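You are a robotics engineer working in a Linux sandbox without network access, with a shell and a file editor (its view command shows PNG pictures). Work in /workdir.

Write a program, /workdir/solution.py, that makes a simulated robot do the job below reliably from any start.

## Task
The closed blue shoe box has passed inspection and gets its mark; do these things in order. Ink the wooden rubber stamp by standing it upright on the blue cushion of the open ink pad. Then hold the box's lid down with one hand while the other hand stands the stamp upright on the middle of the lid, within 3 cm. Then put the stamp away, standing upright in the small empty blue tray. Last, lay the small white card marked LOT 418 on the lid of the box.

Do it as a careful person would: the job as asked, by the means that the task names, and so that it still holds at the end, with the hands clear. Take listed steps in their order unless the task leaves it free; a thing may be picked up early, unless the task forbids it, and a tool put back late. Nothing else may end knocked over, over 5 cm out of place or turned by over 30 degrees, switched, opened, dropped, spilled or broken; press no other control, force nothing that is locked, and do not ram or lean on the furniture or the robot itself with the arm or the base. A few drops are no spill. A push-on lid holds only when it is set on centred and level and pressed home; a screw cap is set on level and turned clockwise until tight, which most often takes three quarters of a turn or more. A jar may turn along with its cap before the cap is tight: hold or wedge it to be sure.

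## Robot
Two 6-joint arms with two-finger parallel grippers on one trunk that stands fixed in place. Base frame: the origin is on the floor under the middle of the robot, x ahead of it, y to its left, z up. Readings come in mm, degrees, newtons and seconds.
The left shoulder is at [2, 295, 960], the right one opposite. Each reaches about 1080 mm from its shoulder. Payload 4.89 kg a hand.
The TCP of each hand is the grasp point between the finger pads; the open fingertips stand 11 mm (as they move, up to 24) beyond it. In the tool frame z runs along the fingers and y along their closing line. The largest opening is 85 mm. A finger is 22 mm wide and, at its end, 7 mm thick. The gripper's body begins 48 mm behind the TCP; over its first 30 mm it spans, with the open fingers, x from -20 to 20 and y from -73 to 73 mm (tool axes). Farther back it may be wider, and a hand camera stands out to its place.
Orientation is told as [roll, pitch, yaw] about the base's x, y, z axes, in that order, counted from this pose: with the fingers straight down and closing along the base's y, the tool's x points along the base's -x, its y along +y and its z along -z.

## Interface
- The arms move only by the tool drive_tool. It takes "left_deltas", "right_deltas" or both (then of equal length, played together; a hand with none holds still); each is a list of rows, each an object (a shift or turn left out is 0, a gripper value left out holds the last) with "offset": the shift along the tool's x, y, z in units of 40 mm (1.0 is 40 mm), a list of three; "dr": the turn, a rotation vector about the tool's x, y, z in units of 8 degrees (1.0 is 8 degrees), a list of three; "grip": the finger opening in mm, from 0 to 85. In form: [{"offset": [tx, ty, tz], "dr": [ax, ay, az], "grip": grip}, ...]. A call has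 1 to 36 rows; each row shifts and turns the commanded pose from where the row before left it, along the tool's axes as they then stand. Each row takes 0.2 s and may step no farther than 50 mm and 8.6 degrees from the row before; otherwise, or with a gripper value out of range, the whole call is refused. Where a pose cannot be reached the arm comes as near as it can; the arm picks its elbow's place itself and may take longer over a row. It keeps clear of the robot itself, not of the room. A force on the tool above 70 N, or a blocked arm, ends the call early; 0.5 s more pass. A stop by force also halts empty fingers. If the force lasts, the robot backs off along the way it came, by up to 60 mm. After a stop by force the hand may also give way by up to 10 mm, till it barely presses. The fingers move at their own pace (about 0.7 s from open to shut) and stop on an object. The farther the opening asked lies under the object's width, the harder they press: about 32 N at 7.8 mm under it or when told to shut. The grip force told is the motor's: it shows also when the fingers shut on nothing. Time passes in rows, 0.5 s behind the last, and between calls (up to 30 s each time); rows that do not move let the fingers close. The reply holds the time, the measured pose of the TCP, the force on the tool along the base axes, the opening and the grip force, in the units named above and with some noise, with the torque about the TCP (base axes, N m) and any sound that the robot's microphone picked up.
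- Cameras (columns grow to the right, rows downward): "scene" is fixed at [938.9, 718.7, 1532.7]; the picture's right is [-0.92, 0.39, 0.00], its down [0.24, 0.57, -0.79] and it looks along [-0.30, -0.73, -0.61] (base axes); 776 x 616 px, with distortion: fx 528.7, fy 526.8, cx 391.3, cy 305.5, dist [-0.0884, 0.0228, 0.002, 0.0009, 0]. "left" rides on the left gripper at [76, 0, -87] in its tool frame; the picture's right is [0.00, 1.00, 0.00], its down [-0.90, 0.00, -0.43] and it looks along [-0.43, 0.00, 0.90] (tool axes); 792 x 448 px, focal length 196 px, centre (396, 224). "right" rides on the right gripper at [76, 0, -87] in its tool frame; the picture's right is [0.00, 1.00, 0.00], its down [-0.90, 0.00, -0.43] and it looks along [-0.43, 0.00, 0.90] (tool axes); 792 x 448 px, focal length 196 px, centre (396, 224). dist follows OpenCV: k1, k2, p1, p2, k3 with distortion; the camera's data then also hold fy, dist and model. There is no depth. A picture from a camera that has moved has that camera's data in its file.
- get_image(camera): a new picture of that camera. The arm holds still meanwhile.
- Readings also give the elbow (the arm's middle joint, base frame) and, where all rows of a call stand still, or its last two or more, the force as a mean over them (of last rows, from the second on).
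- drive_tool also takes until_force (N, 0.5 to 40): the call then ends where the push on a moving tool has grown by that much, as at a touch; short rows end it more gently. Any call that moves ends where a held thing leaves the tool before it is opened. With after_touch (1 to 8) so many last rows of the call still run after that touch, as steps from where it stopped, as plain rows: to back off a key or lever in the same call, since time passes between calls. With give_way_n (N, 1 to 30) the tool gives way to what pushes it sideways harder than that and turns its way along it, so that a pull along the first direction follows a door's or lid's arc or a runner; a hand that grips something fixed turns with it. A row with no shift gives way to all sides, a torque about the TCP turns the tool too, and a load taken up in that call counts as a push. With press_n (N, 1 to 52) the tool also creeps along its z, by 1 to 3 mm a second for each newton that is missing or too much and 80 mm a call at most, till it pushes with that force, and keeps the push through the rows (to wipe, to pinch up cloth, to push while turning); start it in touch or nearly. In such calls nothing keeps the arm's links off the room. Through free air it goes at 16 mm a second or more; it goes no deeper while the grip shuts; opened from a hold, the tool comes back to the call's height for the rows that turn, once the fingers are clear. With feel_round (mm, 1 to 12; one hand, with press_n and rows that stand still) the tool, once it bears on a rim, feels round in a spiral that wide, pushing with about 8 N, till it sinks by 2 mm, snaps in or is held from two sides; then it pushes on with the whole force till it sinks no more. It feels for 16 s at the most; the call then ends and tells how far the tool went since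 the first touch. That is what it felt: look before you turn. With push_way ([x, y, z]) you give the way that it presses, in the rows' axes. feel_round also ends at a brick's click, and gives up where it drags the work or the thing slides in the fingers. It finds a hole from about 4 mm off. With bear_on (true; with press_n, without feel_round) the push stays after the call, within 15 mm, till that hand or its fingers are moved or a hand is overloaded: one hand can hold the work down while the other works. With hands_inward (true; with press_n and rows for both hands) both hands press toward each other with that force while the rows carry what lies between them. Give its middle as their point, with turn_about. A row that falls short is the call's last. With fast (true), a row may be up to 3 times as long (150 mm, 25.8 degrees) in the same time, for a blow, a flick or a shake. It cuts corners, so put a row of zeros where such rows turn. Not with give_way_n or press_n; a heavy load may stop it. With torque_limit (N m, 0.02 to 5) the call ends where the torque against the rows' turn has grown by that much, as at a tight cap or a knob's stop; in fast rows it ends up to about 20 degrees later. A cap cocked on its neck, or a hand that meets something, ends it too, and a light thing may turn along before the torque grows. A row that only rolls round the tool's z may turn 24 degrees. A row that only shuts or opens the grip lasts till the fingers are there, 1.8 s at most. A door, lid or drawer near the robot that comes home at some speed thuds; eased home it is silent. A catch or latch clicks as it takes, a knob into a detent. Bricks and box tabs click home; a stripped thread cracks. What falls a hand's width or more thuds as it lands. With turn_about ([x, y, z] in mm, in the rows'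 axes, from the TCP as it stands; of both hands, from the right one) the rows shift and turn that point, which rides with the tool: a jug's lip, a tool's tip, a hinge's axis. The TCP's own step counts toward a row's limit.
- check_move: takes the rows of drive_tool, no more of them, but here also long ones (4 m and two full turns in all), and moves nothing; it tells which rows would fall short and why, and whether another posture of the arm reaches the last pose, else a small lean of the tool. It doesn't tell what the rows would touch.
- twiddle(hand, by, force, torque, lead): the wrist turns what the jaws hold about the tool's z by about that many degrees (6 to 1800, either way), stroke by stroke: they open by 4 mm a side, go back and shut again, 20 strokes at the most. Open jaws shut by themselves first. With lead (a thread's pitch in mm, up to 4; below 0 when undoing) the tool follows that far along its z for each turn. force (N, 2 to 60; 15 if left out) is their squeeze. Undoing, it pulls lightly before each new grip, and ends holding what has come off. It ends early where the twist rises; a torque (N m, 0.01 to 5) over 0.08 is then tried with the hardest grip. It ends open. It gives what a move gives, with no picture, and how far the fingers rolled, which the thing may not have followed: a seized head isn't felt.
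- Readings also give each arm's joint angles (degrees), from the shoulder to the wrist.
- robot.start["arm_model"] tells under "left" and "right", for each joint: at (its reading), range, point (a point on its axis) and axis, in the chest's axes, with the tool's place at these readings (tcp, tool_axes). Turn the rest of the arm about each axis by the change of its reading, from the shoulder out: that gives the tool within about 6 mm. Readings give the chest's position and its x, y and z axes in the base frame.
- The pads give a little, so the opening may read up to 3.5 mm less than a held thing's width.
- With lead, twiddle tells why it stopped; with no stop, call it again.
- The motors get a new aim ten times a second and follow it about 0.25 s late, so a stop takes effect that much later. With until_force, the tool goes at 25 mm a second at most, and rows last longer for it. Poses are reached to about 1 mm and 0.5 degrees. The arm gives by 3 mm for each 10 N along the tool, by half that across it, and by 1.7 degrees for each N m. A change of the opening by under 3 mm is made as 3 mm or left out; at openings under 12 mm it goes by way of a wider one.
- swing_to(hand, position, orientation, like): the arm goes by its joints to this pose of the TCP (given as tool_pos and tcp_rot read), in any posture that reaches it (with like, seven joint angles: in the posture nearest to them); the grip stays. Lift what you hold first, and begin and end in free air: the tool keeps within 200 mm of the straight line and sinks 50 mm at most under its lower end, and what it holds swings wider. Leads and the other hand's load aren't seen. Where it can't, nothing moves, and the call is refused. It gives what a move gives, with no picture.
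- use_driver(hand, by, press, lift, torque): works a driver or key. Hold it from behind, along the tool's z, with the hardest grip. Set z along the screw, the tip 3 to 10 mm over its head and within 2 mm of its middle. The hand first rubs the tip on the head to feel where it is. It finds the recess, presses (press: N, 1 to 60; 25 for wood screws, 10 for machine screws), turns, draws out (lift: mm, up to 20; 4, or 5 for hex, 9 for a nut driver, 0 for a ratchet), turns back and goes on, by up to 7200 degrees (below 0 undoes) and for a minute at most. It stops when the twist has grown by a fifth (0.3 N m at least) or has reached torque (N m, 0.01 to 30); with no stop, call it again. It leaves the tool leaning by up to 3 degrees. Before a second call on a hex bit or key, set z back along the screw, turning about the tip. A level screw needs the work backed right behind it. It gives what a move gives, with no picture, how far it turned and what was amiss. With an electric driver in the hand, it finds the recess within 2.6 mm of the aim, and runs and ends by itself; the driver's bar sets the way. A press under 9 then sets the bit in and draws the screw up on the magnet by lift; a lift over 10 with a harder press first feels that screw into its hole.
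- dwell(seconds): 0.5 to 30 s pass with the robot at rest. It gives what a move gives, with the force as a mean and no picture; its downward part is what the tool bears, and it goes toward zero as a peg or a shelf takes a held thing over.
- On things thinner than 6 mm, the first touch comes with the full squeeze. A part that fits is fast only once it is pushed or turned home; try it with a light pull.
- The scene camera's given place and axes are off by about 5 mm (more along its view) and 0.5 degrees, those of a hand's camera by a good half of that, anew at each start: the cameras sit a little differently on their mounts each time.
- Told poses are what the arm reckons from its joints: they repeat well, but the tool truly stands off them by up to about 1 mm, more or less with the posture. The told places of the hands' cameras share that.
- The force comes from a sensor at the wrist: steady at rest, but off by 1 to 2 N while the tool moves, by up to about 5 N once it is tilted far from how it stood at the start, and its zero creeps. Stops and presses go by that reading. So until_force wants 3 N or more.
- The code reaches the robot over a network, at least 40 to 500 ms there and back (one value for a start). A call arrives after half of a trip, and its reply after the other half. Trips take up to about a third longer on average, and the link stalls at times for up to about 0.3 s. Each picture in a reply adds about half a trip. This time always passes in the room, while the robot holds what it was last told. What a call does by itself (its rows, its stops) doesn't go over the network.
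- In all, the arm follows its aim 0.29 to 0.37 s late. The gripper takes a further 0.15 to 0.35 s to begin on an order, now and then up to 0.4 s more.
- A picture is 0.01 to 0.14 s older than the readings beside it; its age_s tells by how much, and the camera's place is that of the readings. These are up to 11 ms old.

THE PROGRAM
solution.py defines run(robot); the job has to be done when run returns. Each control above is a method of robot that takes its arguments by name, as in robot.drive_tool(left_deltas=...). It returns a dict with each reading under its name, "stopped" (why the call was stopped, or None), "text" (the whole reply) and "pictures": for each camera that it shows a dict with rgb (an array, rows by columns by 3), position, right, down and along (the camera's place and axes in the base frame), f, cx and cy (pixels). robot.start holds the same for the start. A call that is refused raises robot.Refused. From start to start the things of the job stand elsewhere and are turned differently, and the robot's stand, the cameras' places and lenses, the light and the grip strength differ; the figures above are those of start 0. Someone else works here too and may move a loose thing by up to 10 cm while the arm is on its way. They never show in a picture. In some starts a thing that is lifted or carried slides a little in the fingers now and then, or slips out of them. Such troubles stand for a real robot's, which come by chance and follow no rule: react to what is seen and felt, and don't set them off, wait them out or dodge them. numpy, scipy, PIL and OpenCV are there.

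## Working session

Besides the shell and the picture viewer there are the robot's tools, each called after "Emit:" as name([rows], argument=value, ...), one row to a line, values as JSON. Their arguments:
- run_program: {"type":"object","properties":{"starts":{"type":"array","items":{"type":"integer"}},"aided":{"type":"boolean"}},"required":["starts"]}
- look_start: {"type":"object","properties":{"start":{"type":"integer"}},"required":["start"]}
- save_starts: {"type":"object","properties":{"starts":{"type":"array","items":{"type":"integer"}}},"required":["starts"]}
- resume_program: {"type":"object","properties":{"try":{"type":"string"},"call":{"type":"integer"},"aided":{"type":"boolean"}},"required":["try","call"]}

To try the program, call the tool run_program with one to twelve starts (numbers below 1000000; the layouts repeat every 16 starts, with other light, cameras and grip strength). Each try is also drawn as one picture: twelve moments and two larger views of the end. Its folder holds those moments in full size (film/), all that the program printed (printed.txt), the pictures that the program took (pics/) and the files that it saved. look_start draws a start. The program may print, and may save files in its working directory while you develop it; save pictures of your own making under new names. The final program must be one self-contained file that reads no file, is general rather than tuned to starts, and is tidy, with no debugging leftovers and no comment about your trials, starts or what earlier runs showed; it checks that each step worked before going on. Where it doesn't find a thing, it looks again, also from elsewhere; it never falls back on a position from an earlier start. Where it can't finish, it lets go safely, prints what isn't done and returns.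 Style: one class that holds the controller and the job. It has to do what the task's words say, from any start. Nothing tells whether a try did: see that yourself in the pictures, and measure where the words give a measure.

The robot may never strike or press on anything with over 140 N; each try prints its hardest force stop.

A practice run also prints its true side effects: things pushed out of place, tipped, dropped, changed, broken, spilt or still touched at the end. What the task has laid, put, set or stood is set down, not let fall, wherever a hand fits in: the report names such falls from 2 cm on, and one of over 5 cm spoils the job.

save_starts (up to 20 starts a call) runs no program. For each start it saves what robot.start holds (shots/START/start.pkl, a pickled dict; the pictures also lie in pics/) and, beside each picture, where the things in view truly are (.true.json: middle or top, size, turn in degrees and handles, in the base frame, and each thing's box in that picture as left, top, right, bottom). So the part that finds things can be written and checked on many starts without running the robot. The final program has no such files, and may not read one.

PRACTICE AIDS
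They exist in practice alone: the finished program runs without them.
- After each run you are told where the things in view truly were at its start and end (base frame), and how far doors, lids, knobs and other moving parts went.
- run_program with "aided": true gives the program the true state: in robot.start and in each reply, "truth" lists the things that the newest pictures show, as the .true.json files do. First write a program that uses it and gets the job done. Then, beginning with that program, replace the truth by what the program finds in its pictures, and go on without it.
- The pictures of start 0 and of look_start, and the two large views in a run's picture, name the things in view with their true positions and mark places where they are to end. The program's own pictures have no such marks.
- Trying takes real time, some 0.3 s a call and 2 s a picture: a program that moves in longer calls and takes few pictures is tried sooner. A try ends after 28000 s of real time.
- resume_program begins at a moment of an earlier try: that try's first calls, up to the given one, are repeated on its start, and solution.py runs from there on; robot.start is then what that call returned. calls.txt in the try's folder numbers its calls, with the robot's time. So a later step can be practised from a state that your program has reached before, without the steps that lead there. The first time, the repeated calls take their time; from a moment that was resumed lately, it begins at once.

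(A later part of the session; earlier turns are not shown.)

```bash
cd /workdir; sed -n 800,1150p dev/main.py
```

```text
        points = np.vstack(LOOKS[name][1])
        return np.linalg.norm(apply(pose, points) - apply(self.things[name], points), axis=1).mean()

    def search(self, view, name, near=None):
        """Fit a thing to each patch of its colour in a picture; the best good pose, or None."""
        colour, parts = LOOKS[name]
        middle = np.vstack(parts).mean(axis=0)
        patches = (view.colours[colour] > 0.5) & ~self.claimed(view, name)
        count, _, stats, centres = cv2.connectedComponentsWithStats(
            cv2.morphologyEx(patches.astype(np.uint8), cv2.MORPH_OPEN, np.ones((3, 3))))
        rests = STAMP_RESTS if name == "stamp" else [frame()]
        heights = sorted(STANDING_HEIGHT.values()) if name == "stamp" else [0.0]
        fits = []
        for index, rest, height in product(range(1, count), rests, heights):
            centre = apply(rest, middle)
            place = self.on_plane(view, centres[index], COUNTER + height + centre[2])
            depth, along, _ = local(self.counter, place)
            if not (-30 < depth < 560 and abs(along) < 900):
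                continue
            if near is not None and np.linalg.norm(place[:2] - near[:2, 3]) > 150:
                continue
            if name == "stamp" and (self.ground(place) != COUNTER + height or (height == 0 and depth > WORK_DEPTH)):
                continue
            guesses = [turned("z", yaw, place) @ moved(rest, -centre)
                       for yaw in range(0, 180 if rest[2, 2] > 0.9 else 360, 30)]
            area = sum(cv2.contourArea(cv2.convexHull(np.float32(self.project(view, apply(guesses[0], part)))))
                       for part in parts)
            if 0.25 < stats[index, cv2.CC_STAT_AREA] / max(area, 1.0) < 4.0:
                rough = [self.fit(view, name, guess, effort=25) for guess in guesses]
                fits += [self.fit(view, name, fit.pose) for fit in sorted(rough, key=lambda f: -f.match)[:2]]
        fits = [fit for fit in fits if fit.match > GOOD_MATCH and fit.seen > (0.85 if name == "stamp" else 0.55)]
        return max(fits, key=lambda fit: fit.match + 0.04 * fit.pose[2, 2]).pose if fits else None

    def claimed(self, view, name):
        """The pixels that belong to the larger blue things."""
        mask = np.zeros(view.depth.shape, np.uint8)
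        for other in {"tray": ("box",), "pad": ("box", "tray")}.get(name, ()):
            if other in self.things:
                self.draw(mask, view, other, self.things[other])
        return cv2.dilate(mask, np.ones((7, 7))) > 0

    def fit(self, view, name, guess, pull=0.0, effort=160):
        """Shift and turn a thing on its ground until its silhouette covers its colour best.

        pull holds it to the guess in directions that the picture leaves open. The result tells
        the pose, how well the silhouette matches and what share of it is in sight.
        """
        colour, parts = LOOKS[name]
        points = np.vstack(parts)
        middle, radius = apply(guess, points.mean(axis=0)), np.ptp(points, axis=0).max() / 2.0
        pixels = self.project(view, apply(guess, points))
        size = np.array(view.depth.shape[::-1])
        within = np.all((pixels >= 0) & (pixels < size), axis=1)
        if within.mean() < 0.2:
            return SimpleNamespace(pose=guess, match=0.0, seen=0.0)
        span = np.ptp(np.clip(pixels, 0, size), axis=0).max()
        low = np.maximum(pixels.min(axis=0) - 0.4 * span, 0)
        high = np.minimum(pixels.max(axis=0) + 0.4 * span, size)
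        zoom = 180.0 / (high - low).max()
        crop = np.array([[zoom, 0, -zoom * low[0]], [0, zoom, -zoom * low[1]], [0, 0, 1]])
        extent = tuple(int(value) + 1 for value in zoom * (high - low))
        window = SimpleNamespace(place=view.place, matrix=crop @ view.matrix)

        def cut(image):
            return cv2.warpAffine(image.astype(np.float32), crop[:2], extent, borderMode=cv2.BORDER_REPLICATE)

        distance = np.linalg.norm(apply(guess, points) - view.place, axis=1).max()
        coloured = cut(view.colours[colour])
        visible = 1.0 - cut((view.arms < distance) | (view.stamp & (name != "stamp")))
        if name in ("stamp", "pad"):
            visible = np.maximum(visible, coloured)
        if name != "box":
            visible *= 1.0 - cut((view.box < distance - 2.0 * radius) | self.claimed(view, name))
        found, missed = coloured * visible, (1.0 - coloured) * visible
        faults = {PLAIN: missed}
        if name == "stamp":
            faults.update({INKY: 0.5 * missed * (1.0 - cut(view.colours["blue"])), OPEN: 0.05 * missed})

        def pose_at(values):
            turn = cv2.Rodrigues(values[2] / radius * UP)[0]
            return frame(middle - turn @ middle + (values[0], values[1], 0), turn) @ guess

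        def cover(pose):
            """The silhouette, and how much of it has the right colour and how much a wrong one."""
            zones = self.draw(np.zeros(extent[::-1], np.uint8), window, name, pose)
            inside = np.minimum(zones, 1)
            return inside, cv2.sumElems(found * inside)[0], sum(
                cv2.sumElems(fault * (zones == zone))[0] for zone, fault in faults.items())

        area = max(1.0, cover(guess)[0].sum())

        def cost(values):
            _, hits, misses = cover(pose_at(values))
            return (misses - hits) / area + 0.03 * pull * np.linalg.norm(values) / radius

        pose = pose_at(minimize(cost, np.zeros(3), method="Nelder-Mead", options={
            "initial_simplex": np.vstack([np.zeros(3), 0.2 * radius * np.eye(3)]),
            "maxfev": effort, "xatol": 0.2, "fatol": 1e-3}).x)
        inside, hits, misses = cover(pose)
        strays = (found * (cv2.dilate(inside, np.ones((15, 15))) - inside)).sum()
        return SimpleNamespace(pose=pose, match=hits / (hits + misses + strays + 1.0),
                               seen=within.mean() * (visible * inside).sum() / max(1, inside.sum()))

    @staticmethod
    def draw(mask, view, name, pose):
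        """Paint the zones of a thing's silhouette, the nearer ones last."""
        layers = [(part, PLAIN) for part in LOOKS[name][1]]
        if name == "stamp":
            camera = local(pose, view.place)
            foot = [(STAMP_FOOT, INKY), (STAMP_LABEL * (1.0, np.sign(camera[1]), 1.0), OPEN)]
            layers = foot + layers if camera[2] > BLOCK[2] else layers + foot
        for part, zone in layers:
            rays = apply(pose, part) @ view.matrix[:, :3].T + view.matrix[:, 3]
            rays = rays[rays[:, 2] > 15.0]
            if len(rays) > 2:
                cv2.fillConvexPoly(mask, cv2.convexHull(np.int32(16 * rays[:, :2] / rays[:, 2:])), zone, shift=4)
        return mask

    def find_edge(self, view, near=None):
        """The counter's front edge: the long step from the dark floor or front to the light top."""
        if near is None:
            base, depths, yaws, half = frame((650, 0, COUNTER)), np.arange(-200, 200.0), np.arange(-10, 10.1, 0.5), 450
        else:
            base, depths, yaws, half = moved(self.counter, near * self.counter[:3, 1]), np.arange(-14, 14, 0.5), [0], 200
        gap = 5.0 if near is None else 3.0
        grid = np.array(list(product(depths, np.linspace(-half, half, 61), [0.0]))).reshape(len(depths), -1, 3)
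        best = 0.2, None
        for yaw in yaws:
            line = base @ turned("z", yaw)
            inner, outer = (self.sample(view, view.light, apply(moved(line, sign * gap * line[:3, 0]), grid))
                            for sign in (1, -1))
            steps = np.clip(inner - outer, 0, 1.5)
            scores = np.nansum(steps, axis=1) / np.maximum(np.isfinite(steps).sum(axis=1), 20)
            if scores.max() > best[0]:
                peak = np.maximum(scores - 0.75 * scores.max(), 0) * (np.abs(depths - depths[scores.argmax()]) < 2 * gap)
                best = scores.max(), line @ frame((peak @ depths / peak.sum(), -(near or 0.0), 0))
        return best[1]

    def find_card(self):
        """Find the card, looking from a slant that keeps the counter's glare off it."""
        known = "card" in self.things
        if any(self.see_card(hand) for hand in HANDS) and known:
            return
        if "card" not in self.things:
            hint = self.search_card(self.snap("scene"))
            if hint is not None:
                self.things["card"] = hint
        places = [apply(self.counter, (depth, along, 0)) for depth, along in product((80, 280), (50, 300, -200))]
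        for place in [self.things["card"][:3, 3]] if "card" in self.things else places:
            if any(self.see_card(hand) for hand in self.viewpoints(self.free_hands(place), place, CARD_SLANT)):
                return
        self.things.pop("card", None)
        raise RuntimeError("the card is not seen")

    def watch_card(self, hand, keep_off):
        """See the card at a hand's fingers with the other hand's camera, from wherever that takes."""
        watcher, place = [OTHER[hand]], self.things["card"][:3, 3]
        places = (self.viewpoints(watcher, place, CARD_SLANT, distance, 2, keep_off) for distance in (330.0, 410.0))
        return any(self.see_card(camera) for camera in chain(watcher, *places))

    def see_card(self, hand):
        """Bring the card and the counter's edge beside it up to date; True if seen from close by."""
        view = self.snap(hand)
        card = self.search_card(view)
        if card is None:
            return False
        self.things["card"] = card
        if np.linalg.norm(card[:3, 3] - view.place) > 480:
            return False
        depth, along, height = local(self.counter, card[:3, 3])
        edge = self.find_edge(view, along)
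        if edge is not None:
            self.counter = edge
        return edge is not None or depth > 70 or height > 5

    def search_card(self, view):
        """The best match for the card on the counter or the lid; near its last place, even half hidden."""
        searches = [(self.counter @ frame((230, 50, 0)), 480.0, 0.95)]
        if "box" in self.things:
            searches.append((self.things["box"] @ frame(BOX[2] * UP), 170.0, 0.95))
        if "card" in self.things:
            searches += [(self.things["card"], 110.0, 0.75), (self.things["card"], 24.0, 0.5)]
        for _, card in sorted((self.match_card(view, *search) for search in searches), key=lambda match: -match[0]):
            if card is not None and local(self.counter, card[:3, 3])[0] > -10 and (
                    abs(self.ground(card[:3, 3]) - card[2, 3]) < 2):
                return card
        return None

    def match_card(self, view, plane, reach, share):
        """Score and pose of the place within reach on a plane that looks most like the card.

        share is how much of the card has to be in sight for a full score.
        """
        step = 2.0
        grid, patch = lattice(reach + 80.0, step), lattice(76.0, step)
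        flat = self.sample(view, view.white, apply(plane, grid))
        known, detail = np.isfinite(flat).astype(np.float32), self.detail(flat)
        paper = np.nan_to_num(self.sample(view, view.colours["paper"], apply(plane, grid))).astype(np.float32)
        fine = lattice(76.0, 0.5)
        face = np.full(fine.shape[:2], -0.25)
        for middle, size, shade in CARD_PRINT:
            face[np.all(np.abs(fine[..., :2] - middle) <= np.divide(size, 2), axis=-1)] = shade
        pattern = self.detail(cv2.GaussianBlur(face, (0, 0), 3.0)[::4, ::4])
        used = np.all(np.abs(patch[..., :2]) < np.divide(CARD[:2], 2) + 8.0, axis=-1)
        inner = np.all(np.abs(patch[..., :2]) < np.divide(CARD[:2], 2) - 3.0, axis=-1)
        zones = np.where(inner, 1 + np.digitize(patch[..., 1], (10.0, 21.0)), 0)[used]
        half = len(patch) // 2
        likely = cv2.blur(paper, (25, 25))[half:-half, half:-half] >= share - 0.5
        guesses = []
        for yaw in range(0, 360, 6):
            spin = cv2.getRotationMatrix2D((half, half), -yaw, 1.0)
            scores = likely * cv2.matchTemplate(detail, cv2.warpAffine(pattern * used, spin, used.shape), cv2.TM_CCORR)
            row, column = np.unravel_index(scores.argmax(), scores.shape)
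            guesses.append((scores[row, column], np.array([*grid[row + half, column + half, :2], yaw])))

        def pick(layer, values, points):
            places = apply(turned("z", values[2], (*values[:2], 0)), points)
            return map_coordinates(layer, places.T[1::-1] / step + len(grid) // 2, order=1)

        def likeness(values):
            """The mean of the correlations of the outline, the frame and the two lines of words."""
            seen, weight = (pick(layer, values, patch[used]) for layer in (detail, known))
            common, power, energy, whole = (np.bincount(zones, terms) for terms in (
                seen * pattern[used], seen ** 2, weight * pattern[used] ** 2, pattern[used] ** 2))
            scores = common / np.sqrt(energy * np.maximum(power, 0.2 * energy) + 1e-6)
            return scores @ (energy / whole) / max(np.sum(energy / whole), 4.0 * share)

        best = CARD_MATCH, None
        for _, guess in sorted(guesses, key=lambda guess: -guess[0])[:6]:
            values = minimize(lambda values: -likeness(values), guess, method="Nelder-Mead", options={
                "initial_simplex": guess + np.vstack([np.zeros(3), 2.0 * np.eye(3)]), "xatol": 0.1, "fatol": 1e-3}).x
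            white, shown = (pick(layer, values, patch[inner]).mean() for layer in (paper, known))
            if likeness(values) > best[0] and white > 0.7 * shown > 0.15:
                best = likeness(values), plane @ turned("z", values[2], (*values[:2], 0))
        return best

    @staticmethod
    def detail(image):
        """The edges and thin lines of a picture, all about equally strong; 0 where it is NaN."""
        known, image = np.isfinite(image).astype(np.float32), np.nan_to_num(image).astype(np.float32)
        sharp, soft = (cv2.GaussianBlur(image, (0, 0), sigma) / (cv2.GaussianBlur(known, (0, 0), sigma) + 1e-6)
                       for sigma in (0.7, 2.0))
        return known * np.tanh((sharp - soft) / 0.03)

    # ------------------------------------------------------------------ pictures

    def snap(self, camera):
        """A new picture, with maps of the colours and of what is known to stand in the way."""
        picture = self.note(self.robot.get_image(camera=camera))["pictures"][camera]
        lens = np.array([[picture["f"], 0, picture["cx"] - 0.5],
                         [0, picture.get("fy", picture["f"]), picture["cy"] - 0.5], [0, 0, 1.0]])
        rgb = np.asarray(picture["rgb"])
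        if "dist" in picture:
            rgb = cv2.undistort(rgb, lens, np.asarray(picture["dist"], float))
        rgb = cv2.GaussianBlur(rgb.astype(np.float32), (0, 0), 0.6)
        top = rgb.max(axis=2)
        grey = (rgb.min(axis=2) > 0.7 * top) & (top > 70) & (top < 240)
        usual = 100.0
        if grey.sum() > 2000:
            rgb *= np.median(rgb[grey].mean(axis=1, keepdims=True) / rgb[grey], axis=0)
            usual = np.median(top[grey])
        red, green, blue = np.moveaxis(rgb, 2, 0)

        def above(value, threshold, softness):
            return np.clip(0.5 + (value - threshold) / (2.0 * softness), 0.0, 1.0)

        greenness = (green - np.maximum(red, blue)) / (green + 8.0)
        redness = (red - green) / (red + 8.0)
        colours = {
            "blue": above((blue - np.maximum(red, green)) / (blue + 8.0), 0.25, 0.08),
            "paper": above(rgb.min(axis=2) / (top + 1.0), 0.68, 0.05) * above(top / usual, 0.78, 0.06),
            "green": above(greenness, 0.12, 0.04) * above(-greenness, -0.36, 0.04),
            "wood": (above((red - blue) / (red + 12.0), 0.25, 0.06) * above(-redness, -0.48, 0.04)
                     * above((red - green) / (np.abs(red - blue) + 4.0), 0.3, 0.06))}
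        place = np.asarray(picture["position"], float)
        matrix = lens @ np.array([picture["right"], picture["down"], picture["along"]])
        view = SimpleNamespace(place=place, matrix=np.column_stack([matrix, -matrix @ place]), colours=colours,
                               light=np.log(red + 10.0), white=np.log(rgb.min(axis=2) + 40.0),
                               stamp=cv2.dilate((colours["wood"] > 0.5).astype(np.uint8), np.ones((5, 5))) > 0)
        view.arms, view.box = self.blockers(view, top.shape, 14.0 if camera == "scene" else 3.0)
        view.depth = np.minimum(view.arms, view.box + 28.0)
        return view

    def blockers(self, view, shape, slack):
        """Per pixel, the distance to the arms with their load, and that to the box."""
        rows, columns = np.mgrid[1:shape[0]:3, 1:shape[1]:3]
        rays = np.stack([columns, rows, np.ones_like(rows)], axis=-1) @ np.linalg.inv(view.matrix[:, :3]).T
        rays /= np.linalg.norm(rays, axis=-1, keepdims=True)
        arms = np.full(rows.shape, np.inf)
        for *centre, radius in np.vstack([self.current_balls(hand) for hand in HANDS]):
            offset = centre - view.place
            distance = np.linalg.norm(offset)
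            if distance > radius + slack + 15.0 and radius > 1.0:
                hit = rays @ offset > np.sqrt(distance ** 2 - (radius + slack) ** 2)
                arms[hit] = np.minimum(arms[hit], distance - radius)
        depth = np.full(rows.shape, np.inf)
        if "box" in self.things:
            box = self.things["box"] @ frame(BOX[2] / 2.0 * UP)
            origin, ways = local(box, view.place), rays @ box[:3, :3] + 1e-9
            ends = [(sign * np.divide(BOX, 2) - origin) / ways for sign in (-1, 1)]
            enter, leave = np.minimum(*ends).max(axis=-1), np.maximum(*ends).min(axis=-1)
            depth = np.where((enter < leave) & (enter > 0), enter, np.inf)
        return [cv2.resize(layer, shape[::-1], interpolation=cv2.INTER_NEAREST) for layer in (arms, depth)]

    @staticmethod
    def project(view, points):
        rays = points @ view.matrix[:, :3].T + view.matrix[:, 3]
        return np.where(rays[..., 2:] > 15.0, rays[..., :2] / np.maximum(rays[..., 2:], 15.0), -1e4)

    @staticmethod
    def on_plane(view, pixel, height):
        ray = np.linalg.solve(view.matrix[:, :3], (*pixel, 1.0))
        return view.place + ray * (height - view.place[2]) / min(ray[2], -1e-6)

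    def sample(self, view, image, points):
        """A picture's values at points in space; NaN where they are hidden or out of it."""
        pixels = np.moveaxis(self.project(view, points)[..., ::-1], -1, 0)
        values = map_coordinates(image, pixels, order=1, cval=np.nan)
        free = map_coordinates(view.depth, pixels, order=0) > np.linalg.norm(points - view.place, axis=-1)
        return np.where(free, values, np.nan)

    # ------------------------------------------------------------------ the room

    def obstacles(self):
        """Name, middle pose and size of the blocks that stand for what must not be hit."""
        def block(name, pose, size, offset=(0.0, 0.0)):
            return name, pose @ frame((*offset, size[2] / 2.0)), size

        def tub(pose, size):
            """A solid block, and the four walls that are left of it where its hollow may be entered."""
            return [block("hollow", pose, size)] + [
                block("rim", pose, np.where(way, 4.0, size), (np.multiply(way, size) / 2.0 - 2.0 * way)[:2])
                for way in np.vstack([np.eye(3)[:2], -np.eye(3)[:2]])]

        blocks = [block("counter", moved(self.counter, -COUNTER * UP), (700, 3000, COUNTER), (350, 0)),
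                  block("back", self.counter, (200, 3000, 290), (625, 0))]
        sizes = {"box": BOX, "pad": (*PAD_LID[:2], CUSHION[2]), "stamp": (62, 34, 78)}
        blocks += [block(name, self.things[name], size) for name, size in sizes.items() if name in self.things]
        if "tray" in self.things:
            blocks += tub(self.things["tray"], TRAY)
        for side in (-1, 1) if "pad" in self.things else ():
            if side * self.things["pad"][:3, 1] @ self.pad_lid > -0.7:
                blocks += tub(self.things["pad"] @ frame((0, side * PAD_LID[1], 0)), PAD_LID)
        if "detector" in self.things:
            plate = frame(self.things["detector"][:3, 3], self.counter[:3, :3])
            blocks.append(block("detector", plate, (PLATE[0] + 120, PLATE[1] + 30, PLATE[2] + 8), (-45, 0)))
            blocks.append(block("detector", plate, (50, PLATE[1] + 10, 112)))
        else:
            blocks.append(block("detector", self.counter, (400, 500, 112), (200, 690)))
        return blocks
```

```bash
cd /workdir; sed -n 1150,1470p dev/main.py; cat dev/tail.py; cat dev/drop.py; cat dev/build.sh dev/ed.py dev/log.sh
```

```text
    def ground(self, place):
        """The height of whatever one would stand something on at a place."""
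        for name, size in (("box", BOX), ("pad", CUSHION), ("tray", TRAY)):
            if name in self.things and np.all(np.abs(local(self.things[name], place)[:2]) < np.divide(size[:2], 2)):
                return COUNTER + STANDING_HEIGHT[name]
        return COUNTER

    def free_spots(self, radius):
        """Bare places on the counter between the arms, with a cost for each."""
        spots = [self.counter @ frame((depth, along, 0))
                 for depth, along in product(range(90, 300, 40), range(-120, 330, 40))]
        room = [min(self.room_gap(np.array([[*spot[:2, 3], COUNTER, 0.0]]), ("counter", "stamp")),
                    apart(spot, self.things["card"])[0] - 60.0 if "card" in self.things else np.inf)
                for spot in spots]
        costs = [3.0 * max(0.0, radius + 30.0 - gap) + 0.2 * np.hypot(spot[0, 3] - 700.0, spot[1, 3])
                 for spot, gap in zip(spots, room)]
        return sorted(zip(spots, costs), key=lambda pair: pair[1])[:5]

    def room_gap(self, balls, ignore=()):
        """The least distance from balls (x, y, z, radius) to the obstacles."""
        least = np.inf
        for name, pose, size in self.obstacles():
            if name not in ignore and (name != "rim" or "hollow" in ignore):
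                beyond = np.abs(local(pose, balls[:, :3])) - np.divide(size, 2)
                distances = np.linalg.norm(np.maximum(beyond, 0), axis=1) + np.minimum(beyond.max(axis=1), 0)
                least = min(least, (distances - balls[:, 3]).min())
        return least

    def ball_gap(self, balls, pose, others):
        others = self.placed(pose, others)
        return (cdist(balls[:, :3], others[:, :3]) - balls[:, 3:] - others[:, 3]).min()

    def gap(self, hand, poses, opening, ignore=(), flip=1):
        """The least clearance of an arm and its load at these tool poses; -inf if out of reach."""
        joints = self.solve(hand, np.array(poses), flip)
        if not np.isfinite(joints).all():
            return -np.inf
        balls = np.vstack([self.balls(hand, pose, q, opening, "load" not in ignore and "stamp" not in ignore)
                           for pose, q in zip(poses, joints)])
        least = self.room_gap(balls, ignore)
        if "other arm" not in ignore:
            least = min(least, self.ball_gap(balls, frame(), self.current_balls(OTHER[hand])) - ARM_GAP)
        return least

    # ------------------------------------------------------------------ the arms' geometry

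    def read_arm_model(self):
        """Link lengths and joint ranges of the left arm; the right one is its mirror image."""
        model = self.robot.start["arm_model"]["left"]
        base, shoulder, _, elbow, wrist_1, wrist_2, wrist_3 = np.array(model["point"])
        across = np.array(model["axis"][1])
        centre = wrist_2 + (wrist_3 - wrist_2) @ model["axis"][5] * np.array(model["axis"][5])
        self.base = base + self.robot.start["chest position"]
        self.upper_arm = np.linalg.norm(np.cross(elbow - shoulder, across))
        self.forearm = np.linalg.norm(np.cross(wrist_1 - elbow, across))
        self.shoulder_offset, self.wrist_offset = (base - shoulder) @ across, (base - wrist_2) @ across
        self.wrist_length, self.tool_length = np.linalg.norm([centre - wrist_2, centre - model["tcp"]], axis=1)
        self.ranges = np.delete(model["range"], 2, axis=0)

    @staticmethod
    def mirrored(hand, poses):
        mirror = np.diag([1.0, SIDE[hand], 1.0, 1.0])
        return mirror @ poses @ mirror

    def solve(self, hand, poses, flip):
        """Joint angles for tool poses, elbow up, wrist flipped (-1) or not (1); NaN out of reach."""
        def dot(one, two):
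            return np.sum(one * two, axis=-1, keepdims=True)

        poses = self.mirrored(hand, poses)
        tool_x, tool_z = poses[..., :3, 0], poses[..., :3, 2]
        centre = poses[..., :3, 3] - self.tool_length * tool_z - self.base
        x, y = centre[..., :1], centre[..., 1:2]
        with np.errstate(invalid="ignore", divide="ignore"):
            heading = np.arctan2(y, x) + np.arcsin(self.wrist_offset / np.hypot(x, y))
            ahead = np.concatenate([np.cos(heading), np.sin(heading), 0 * heading], axis=-1)
            across = np.cross(UP, ahead)
            bend = flip * np.arccos(-dot(tool_z, across))
            pitch = np.arctan2(flip * dot(tool_z, ahead), -flip * dot(tool_z, UP))
            link = np.cos(pitch) * ahead + np.sin(pitch) * UP
            out, rise = (dot(centre - self.wrist_length * link, way) for way in (ahead, UP))
            elbow = np.arccos((out ** 2 + rise ** 2 - self.upper_arm ** 2 - self.forearm ** 2)
                              / (2.0 * self.upper_arm * self.forearm))
        shoulder = np.arctan2(out, rise) - np.arctan2(self.forearm * np.sin(elbow),
                                                      self.upper_arm + self.forearm * np.cos(elbow))
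        roll = np.arctan2(dot(tool_x, np.cross(tool_z, link)), -dot(tool_x, link))
        joints = np.degrees(np.concatenate([-heading, shoulder, elbow, pitch + shoulder + elbow, bend, roll], axis=-1))
        joints[..., 3] = (joints[..., 3] - self.ranges[3, 0]) % 360.0 + self.ranges[3, 0]
        allowed = np.all((joints > self.ranges[:, 0] + 1.0) & (joints < self.ranges[:, 1] - 1.0), axis=-1)
        return np.where(allowed[..., None], joints, np.nan)

    def links(self, hand, joints):
        """The tool pose at these joint angles, and balls that wrap the arm up to the flange."""
        turn, shoulder, elbow, wrist, bend, roll = np.radians(joints)
        ahead, across = np.array([[np.cos(turn), -np.sin(turn), 0], [np.sin(turn), np.cos(turn), 0]])
        pitch = wrist - shoulder - elbow
        middle = self.base + self.upper_arm * (np.sin(shoulder) * ahead + np.cos(shoulder) * UP)
        wrist_1 = middle + self.forearm * (np.sin(shoulder + elbow) * ahead + np.cos(shoulder + elbow) * UP)
        wrist_2 = wrist_1 - self.wrist_offset * across
        link = np.cos(pitch) * ahead + np.sin(pitch) * UP
        centre = wrist_2 + self.wrist_length * link
        tool_z = np.sin(bend) * (np.sin(pitch) * ahead - np.cos(pitch) * UP) - np.cos(bend) * across
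        tool_x = np.sin(roll) * np.cross(tool_z, link) - np.cos(roll) * link
        pose = frame(centre + self.tool_length * tool_z, np.column_stack([tool_x, np.cross(tool_z, tool_x), tool_z]))
        inward = self.shoulder_offset * across
        tubes = ((self.base - inward, middle - inward, 58, 7), (middle - 1.2 * inward, middle, 62, 3),
                 (middle - 7 * across, wrist_1 - 7 * across, 44, 9), (wrist_1 + 22 * across, wrist_2, 43, 4),
                 (wrist_2 - 25 * link, centre, 43, 4), (centre - 25 * tool_z, centre + 40 * tool_z, 43, 3))
        balls = np.vstack([np.linspace((*start, radius), (*end, radius), count) for start, end, radius, count in tubes])
        return self.mirrored(hand, pose), balls * (1.0, SIDE[hand], 1.0, 1.0)

    def hand_balls(self, pose, opening):
        """Balls that wrap the gripper and its camera."""
        tip, half = TIP - 13.0 * (opening / 85.0) ** 2, opening / 2.0
        finger = np.array([(6, half + 3, tip - 5, 5.5), (5, half + 5, tip - 15, 7.5), (5, half + 8, tip - 27, 9),
                           (8, half + 20, tip - 39, 12), (10, 0.65 * half + 19, -38 - 0.1 * half, 12),
                           (10, 0.3 * half + 16, -57, 13), (6, 42 + 0.55 * half, -43 - 0.3 * half, 12),
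                           (6, 52 + 0.2 * half, -65 - 0.5 * half, 13)])
        body = [(0, 0, -42, 16), (0, -22, -78, 28), (0, 22, -78, 28), (0, 0, -115, 42), (0, 0, -155, 42),
                (82, -10, -98, 20), (82, 10, -98, 20), (55, 0, -116, 14), (-44, -10, -98, 27), (-44, 10, -98, 27)]
        return self.placed(pose, np.vstack([finger * (x, y, 1, 1) for x, y in product((1, -1), (1, -1))] + [body]))

    def balls(self, hand, pose, joints, opening, loaded=True):
        parts = [self.hand_balls(pose, opening), self.links(hand, joints)[1]]
        if loaded and self.load[hand]:
            name, in_hand = self.load[hand]
            parts.append(self.placed(pose @ in_hand, STAMP_BALLS if name == "stamp" else CARD_BALLS))
        return np.vstack(parts)

    def sweep(self, hand, poses, opening, flip=1):
        """The balls of an arm at all those tool poses that it reaches."""
        return np.vstack([self.balls(hand, pose, joints, opening) for pose, joints
                          in zip(poses, self.solve(hand, np.array(poses), flip)) if np.isfinite(joints).all()])

    def current_balls(self, hand):
        return self.balls(hand, self.pose(hand), self.joints(hand), self.opening(hand))

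    @staticmethod
    def placed(pose, balls):
        return np.column_stack([apply(pose, balls[:, :3]), balls[:, 3]])

    def strain(self, joints):
        """A cost that grows toward a stretched elbow, a singular wrist and the joints' ends."""
        spare = np.minimum(joints - self.ranges[:, 0], self.ranges[:, 1] - joints).min(axis=-1)
        elbow, bend = joints[..., 2], np.abs(np.abs(joints[..., 4]) - 90.0)
        cost = np.maximum(0.0, 40.0 - elbow) + np.maximum(0.0, bend - 35.0) + 2.0 * np.maximum(0.0, 10.0 - spare)
        cost = cost + MARGINAL * ((elbow < 16.0) | (bend > 66.0) | (spare < 5.0))
        return np.where((elbow > 8.0) & (bend < 75.0), cost, np.inf)

    @staticmethod
    def cheapest(costs):
        """The indices of the finite costs, in rising order."""
        order = np.argsort(costs)
        return order[np.isfinite(costs[order])]

    # ------------------------------------------------------------------ readings

    def note(self, reply):
        self.readings.update(reply)
        return reply

    def pose(self, hand):
        turn = Rotation.from_euler("xyz", self.readings[f"{hand}_tcp_rot"], degrees=True)
        return frame(self.readings[f"{hand}_tool_pos"], turn.as_matrix() @ FINGERS_DOWN)

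    def joints(self, hand):
        return np.delete(self.readings[f"{hand}_joint angles"], 2)

    def flip(self, hand):
        return 1 if self.joints(hand)[4] > 0 else -1

    def opening(self, hand):
        return self.readings[f"{hand}_opening"]

    def force(self, hand):
        return np.array(self.readings[f"{hand}_wrist_force"])

    def holds(self, hand, name):
        """Whether a hand has this load; one that has left the fingers is forgotten."""
        if self.load[hand] and self.load[hand][0] == "stamp" and self.opening(hand) < 8.0:
            self.load[hand] = None
        return bool(self.load[hand]) and self.load[hand][0] == name

    # ------------------------------------------------------------------ moves

    def park(self, hand, flip=1):
        """Bring a hand to its own side, high above the floor in front of the counter."""
        rest = {1: moved(aimed(0, 0, 0), (440, 300 * SIDE[hand], 1210)),
                -1: moved(aimed(0, 70, 90), (540, 280 * SIDE[hand], 1180))}
        if self.flip(hand) == flip == 1 and abs(self.joints(hand)[5]) > 90:
            rest[1] = moved(aimed(0, 20, 180) @ turned("z", np.sign(self.joints(hand)[5]) * SIDE[hand] * 50),
                            (500, 300 * SIDE[hand], 1210))
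        if apart(self.pose(hand), rest[self.flip(hand)])[0] > 20:
            self.travel(hand, rest[self.flip(hand)], flip=self.flip(hand))
        if self.flip(hand) != flip:
            goal = rest[flip]
            self.note(self.robot.swing_to(
                hand=hand, position=goal[:3, 3].tolist(), like=np.insert(self.solve(hand, goal, flip), 2, 0).tolist(),
                orientation=Rotation.from_matrix(goal[:3, :3] @ FINGERS_DOWN).as_euler("xyz", degrees=True).tolist()))

    def make_way(self, hand, keep_off):
        """Park a hand unless it is well clear of where the other arm is about to work."""
        if self.ball_gap(self.current_balls(hand), frame(), keep_off) < ARM_GAP + 25:
            self.park(hand)

    def travel(self, hand, goal, opening=None, flip=1):
        """Go to a pose by a free way."""
        if self.flip(hand) != flip:
            self.park(hand, flip)
        if opening is not None and abs(opening - self.opening(hand)) > 4:
            self.set_fingers(hand, opening)
        path = self.route(hand, goal, flip)
        if path is None:
            raise RuntimeError(f"no free way for the {hand} hand")
        self.follow(hand, path)

    def route(self, hand, goal, flip):
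        """The lowest free path to a pose: direct, or up, across and down. None if there is none."""
        start, opening = self.pose(hand), self.opening(hand)
        step = 22.0 if self.load[hand] else 40.0
        ends = [self.gap(hand, [pose], opening, flip=flip) for pose in (start, goal)]
        if not np.isfinite(ends[1]):
            return None
        need = min(MARGIN, *ends) - 2.0
        level = max(start[2, 3], goal[2, 3])
        tops = [-np.inf] + [level + lift for lift in (0, 25, 60, 110, 170, 240)]
        for inward, top in product((0.0, 100.0, 200.0), tops):
            over = [self.raised(hand, pose, max(0.0, top - pose[2, 3]), inward, flip) for pose in (start, goal)]
            for across in (self.straight(*over, step), self.swept(hand, *over, step, flip)):
                if across is None:
                    continue
                path = self.straight(start, over[0], step) + across + self.straight(over[1], goal, step)
                joints = self.solve(hand, np.array([start] + path), flip)
                if np.abs(np.diff(joints, axis=0)).max(initial=0.0) < 25.0 and (
                        not path or self.gap(hand, path, opening, flip=flip) > need):
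                    return path
        return None

    def raised(self, hand, pose, lift, inward=0.0, flip=1):
        """A pose lifted, and drawn toward the arm's base as far as that takes."""
        home = (self.base * (1.0, SIDE[hand], 1.0) - pose[:3, 3]) * (1, 1, 0)
        for pull in np.arange(inward, 300.0, 5.0):
            higher = moved(pose, lift * UP + pull * home / np.linalg.norm(home))
            if lift == pull == 0 or self.solve(hand, higher, flip)[2] > 12.0:
                return higher
        return pose

    @staticmethod
    def shares(rows):
        """Shares of a way for rows that start and end softly, at most 1 / rows apart."""
        count = int(np.ceil(1.3 * rows)) + (rows > 0.3)
        speeds = np.minimum(1.0, np.minimum(np.arange(count) + 1, count - np.arange(count)) / (0.2 * count + 1))
        return np.cumsum(speeds) / speeds.sum()

    def straight(self, start, end, step, turn=7.0):
        distance, angle = apart(start, end)
        if distance < 0.05 and angle < 0.05:
            return []
        return [between(start, end, share) for share in self.shares(max(distance / step, angle / turn))]

    def swept(self, hand, start, end, step, flip):
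        """The path along which all joints turn evenly."""
        first, last = self.solve(hand, np.array([start, end]), flip)
        if not np.isfinite(first + last).all():
            return None
        probes = [self.links(hand, joints)[0] for joints in np.linspace(first, last, 9)]
        distance, angle = 8 * np.max([apart(*pair) for pair in zip(probes, probes[1:])], axis=0)
        return [self.links(hand, first + share * (last - first))[0]
                for share in self.shares(max(distance / step, angle / 7.0, 1.0))]

    def glide(self, hand, goal, step=20.0):
        self.follow(hand, self.straight(self.pose(hand), goal, step))

    def feel(self, hand, goal, force=3.0):
        """Creep toward a pose; True if something was touched on the way."""
        return self.follow(hand, self.straight(self.pose(hand), goal, 4.0), until_force=force)

    def touch_down(self, hand, tool, slack):
        """Lower the tool until it bears on something, which must be within slack of the pose."""
        self.glide(hand, moved(tool, (slack + 4.0) * UP), step=12)
        touched = self.feel(hand, moved(tool, -slack * UP))
        if not touched or self.pose(hand)[2, 3] > tool[2, 3] + slack:
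            self.glide(hand, self.raised(hand, tool, 40.0), step=12)
            raise RuntimeError(f"the {hand} hand met no support at the expected height")

    def press(self, hand, force, path, **options):
        """Follow a path while pushing straight down."""
        self.follow(hand, path, press_n=force, push_way=(-self.pose(hand)[2, :3]).tolist(), **options)

    def set_fingers(self, hand, opening):
        self.note(self.robot.drive_tool(**{f"{hand}_deltas": [{"grip": float(opening)}, {}]}))

    def follow(self, hand, path, openings=None, **options):
        """Drive through tool poses; True if a touch ended the move, as until_force asks."""
        for first in range(0, len(path), 36):
            rows, before = [], self.pose(hand)
            for index, pose in enumerate(path[first:first + 36], first):
                change, before = np.linalg.inv(before) @ pose, pose
                rows.append({"offset": (change[:3, 3] / 40.0).tolist(),
                             "dr": (Rotation.from_matrix(change[:3, :3]).as_rotvec(degrees=True) / 8.0).tolist()})
                if openings is not None:
                    rows[-1]["grip"] = float(openings[index])
            stopped = self.note(self.robot.drive_tool(**{f"{hand}_deltas": rows}, **options))["stopped"]
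            if stopped and "as much as was asked" in stopped:
                return True
            if stopped and "left the tool" in stopped:
                self.note(self.robot.dwell(seconds=1.0))
                self.load[hand] = self.load[hand] if self.opening(hand) > 8.0 else None
            if stopped:
                raise RuntimeError(stopped)
        return False


def run(robot):
    StampJob(robot).run()


# ---- development logging only
import pickle as _pk, time as _tm, traceback as _tb
import builtins as _bi
def _log(*a):
    with open('log.txt','a') as f: _bi.print(*a,file=f)
def print(*a):
    _log('>>>',*a); _bi.print(*[str(x)[:170] for x in a])
class _Spy:
    def __init__(s, robot):
        s._r=robot; s.start=robot.start; s.Refused=robot.Refused; s.n=0; s.job=None; s.truth={}
        for t in robot.start.get('truth',[]): s.truth[t['name']+('*' if t['name'] in('ink pad','sachet tray') and 'top' not in t else '')]=t
    def __getattr__(s, name):
        def call(**kw):
            rep=getattr(s._r,name)(**kw); s.n+=1
            for t in rep.get('truth',[]) or []: s.truth[t['name']+('*' if t['name'] in('ink pad','sachet tray') and 'top' not in t else '')]=t
            if name=='get_image':
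                s.fresh=[t['name'] for t in rep.get('truth',[]) or []]
                cam=kw['camera']; P=dict(rep['pictures'][cam]); P['rgb']=cv2.imencode('.png',P['rgb'])[1]
                _pk.dump({'cam':cam,'pic':P,'st':{k:v for k,v in s.job.readings.items() if k.startswith(('left','right'))},'truth':dict(s.truth),'fresh':[t['name'] for t in rep.get('truth',[]) or []],'things':dict(s.job.things),'counter':s.job.counter,'load':dict(s.job.load)},open(f'c{s.n:03d}_{cam}.pkl','wb'))
            hands=[h for h in HANDS if h+'_deltas' in kw or kw.get('hand')==h]
            who='/'.join(f.name for f in _tb.extract_stack()[:-1] if f.name not in('look','_run_module_as_main','<lambda>','persist','run','follow','snap','<module>','<genexpr>','call','main','wrapped','_run_module_as_main','_run_code','stand_stamp','lay_card','transfer'))[-40:]
            extra=''.join(f" {h[0]} {len(kw.get(h+'_deltas',[]))}r p{rep[h+'_tool_pos']} F{rep[h+'_wrist_force']} o{rep[h+'_opening']} q{np.delete(rep[h+'_joint angles'],2).round().astype(int).tolist()}" for h in hands)
            _log(f"#{s.n} t{rep.get('t')} {who} {kw.get('camera','')}{extra} {(rep.get('stopped') or '')[:400]}", *[l for l in rep['text'].split('\n') if 'sound' in l or 'heard' in l or 'short' in l])
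            return rep
        return call
_NAMES={'box':'box lid','tray':'sachet tray','pad':'ink pad','stamp':'rubber stamp','card':'inspection card'}
def _err(job,names):
    out=[]
    for n in names:
        t=job.robot.truth.get(_NAMES.get(n))
        if n in job.things and t and n=='tray': t=dict(t,yaw=t['yaw']+90*(t['size'][0]<t['size'][1])+90)
        if n in job.things and t:
            T=job.things[n]; c=apply(T,(0,0,39 if n=='stamp' else 0)); tc=np.array(t.get('top',t.get('centre')))
            out.append(f"{n} d({c[0]-tc[0]:.0f},{c[1]-tc[1]:.0f},{(yaw_of(T)-t.get('yaw',0)+90)%180-90:.0f}deg)"+(f" true{t['centre']} tilt{t.get('tilt')} up{T[2,2]:.1f}" if n in('stamp','card') else ''))
        elif n in job.things: out.append(f"{n} {job.things[n][:3,3].round()} {yaw_of(job.things[n]):.0f}")
    return '; '.join(out)
def run(robot):
    spy=_Spy(robot); job=StampJob(spy); spy.job=job
    def wrap(name,after):
        f=getattr(job,name)
        def wrapped(*a,**k):
            t0=_tm.process_time(); r=f(*a,**k); _log('    ',name,f'{_tm.process_time()-t0:.1f}s',after(r)); return r
        setattr(job,name,wrapped)
    wrap('look',lambda r:_err(job,r))
    mc=job.match_card; job.dbg=[]
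    def match(*a):
        r=mc(*a); job.dbg.append(f'{r[0]:.2f}'[1:] if r[1] is not None else '-'); return r
    job.match_card=match
    def dbg():
        s='/'.join(job.dbg); job.dbg=[]; return s
    wrap('see_card',lambda r:f'{r} m{dbg()} '+_err(job,['card'])+(f' edge {job.counter[0,3]:.1f} over {job.overhang(job.things["card"]):.1f}' if 'card' in job.things else ''))
    wrap('sees_held_card',lambda r:f'{r} m{dbg()}')
    wrap('plan_transfer',lambda r:(r[0],r[2],Rotation.from_matrix(r[1][:3,:3]).as_euler('ZYZ',degrees=True).round().tolist()))
    wrap('plan_slide',lambda r:(r[0],r[2].round()))
    carry=job.station_of_stamp; notes=[]
    let=job.look
    def look(hand):
        r=let(hand); tr=spy.truth
        if _tb.extract_stack()[-2].name=='carry_stamp' and 'rubber stamp' in tr:
            s=tr['rubber stamp']; c=np.array(s['centre'])
            near=min(((np.hypot(*(c-tr[n].get('top',tr[n].get('centre')))[:2]),n) for n in('ink pad','box lid','sachet tray') if n in tr))
            notes.append(f"{near[1]} {near[0]:.0f}mm tilt{s['tilt']}")
        for h in HANDS:
            if job.load[h] and job.load[h][0]=='stamp' and 'rubber stamp' in spy.fresh:
                s=tr['rubber stamp']; T=job.pose(h)@job.load[h][1]
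                _log('      held: off',(np.array(s['centre'])-apply(T,(0,0,39))).round().tolist(),'tilt',s['tilt'],'yaw',round((s['yaw']-yaw_of(T)+90)%180-90))
        return r
    job.look=look
    job.run()
    if notes: print('truth:',notes)


# ---- development only: open the fingers part way through some carries, to practise the recovery
_run0=run
def run(robot):
    rng=np.random.default_rng(int(abs(np.sum(robot.start['pictures']['scene']['position']))*1000))
    plan={'stamp':[[1,4],[1,3],[2,4],[2,3]][rng.integers(4)] if DROP_STAMP else [],'card':[0] if rng.random()<DROP_CARD else []}
    count={'stamp':0,'card':0}; follow=StampJob.follow
    def dropping(self,hand,path,*a,**k):
        if self.load[hand] and len(path)>=7 and not a and not k and _tb.extract_stack()[-2].name=='travel':
            name=self.load[hand][0]; n=count[name]; count[name]+=1
            if n in plan[name]:
                follow(self,hand,path[:rng.integers(2,len(path)-1)])
                at=(self.pose(hand)@self.load[hand][1])[:3,3].round().tolist()
                self.load[hand]=None; self.set_fingers(hand,40.0); self.robot.dwell(seconds=1.0)
                if name=='card': self.follow(hand,self.straight(self.pose(hand),self.pose(hand)@frame(-45*UP),45.0))
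                else: self.follow(hand,self.straight(self.pose(hand),self.pose(hand)@frame(-25*UP),45.0))
                self.set_fingers(hand,0.0)
                raise RuntimeError(f'TEST DROP {name} {hand} at {at}')
        return follow(self,hand,path,*a,**k)
    StampJob.follow=dropping
    _run0(robot)
#!/bin/bash
cat /workdir/dev/main.py /workdir/dev/tail.py > /workdir/solution.py
class Ed:
    def __init__(s,f='/workdir/dev/main.py'): s.f=f; s.s=open(f).read()
    def r(s,a,b):
        assert s.s.count(a)==1,(s.s.count(a),a[:80]); s.s=s.s.replace(a,b)
    def fn(s,name,new):
        """replace a whole method (with decorator if any)"""
        import re
        m=re.search(r'(    @staticmethod\n)?    def '+name+r'\(.*?(?=\n    (?:def |@static|# ---)|\n\n\ndef )',s.s,re.S); assert m,name
        s.s=s.s[:m.start()]+(new.strip('\n')+'\n' if new.strip() else '')+s.s[m.end()+(0 if new.strip() else 1):]
    def w(s): open(s.f,'w').write(s.s); compile(s.s,s.f,'exec')
#!/bin/bash
# usage: log.sh run from to width   (from/to are call numbers)
awk -v a=${2:-0} -v b=${3:-99999} '/^#/{n=substr($1,2)+0} n>=a&&n<=b' /workdir/runs/$1*/log.txt | sed -E 's# [a-z_]*module_as_main/_run_code/# #; s#stand_stamp/##; s#transfer/##; s/ tNone//; s/stopped in row ([0-9]+).*as much as was asked.*/TOUCH\1/; s/, /,/g; s/ tilt0 up1.0//; s/\.0([],])/\1/g' | cut -c1-${4:-200}
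```

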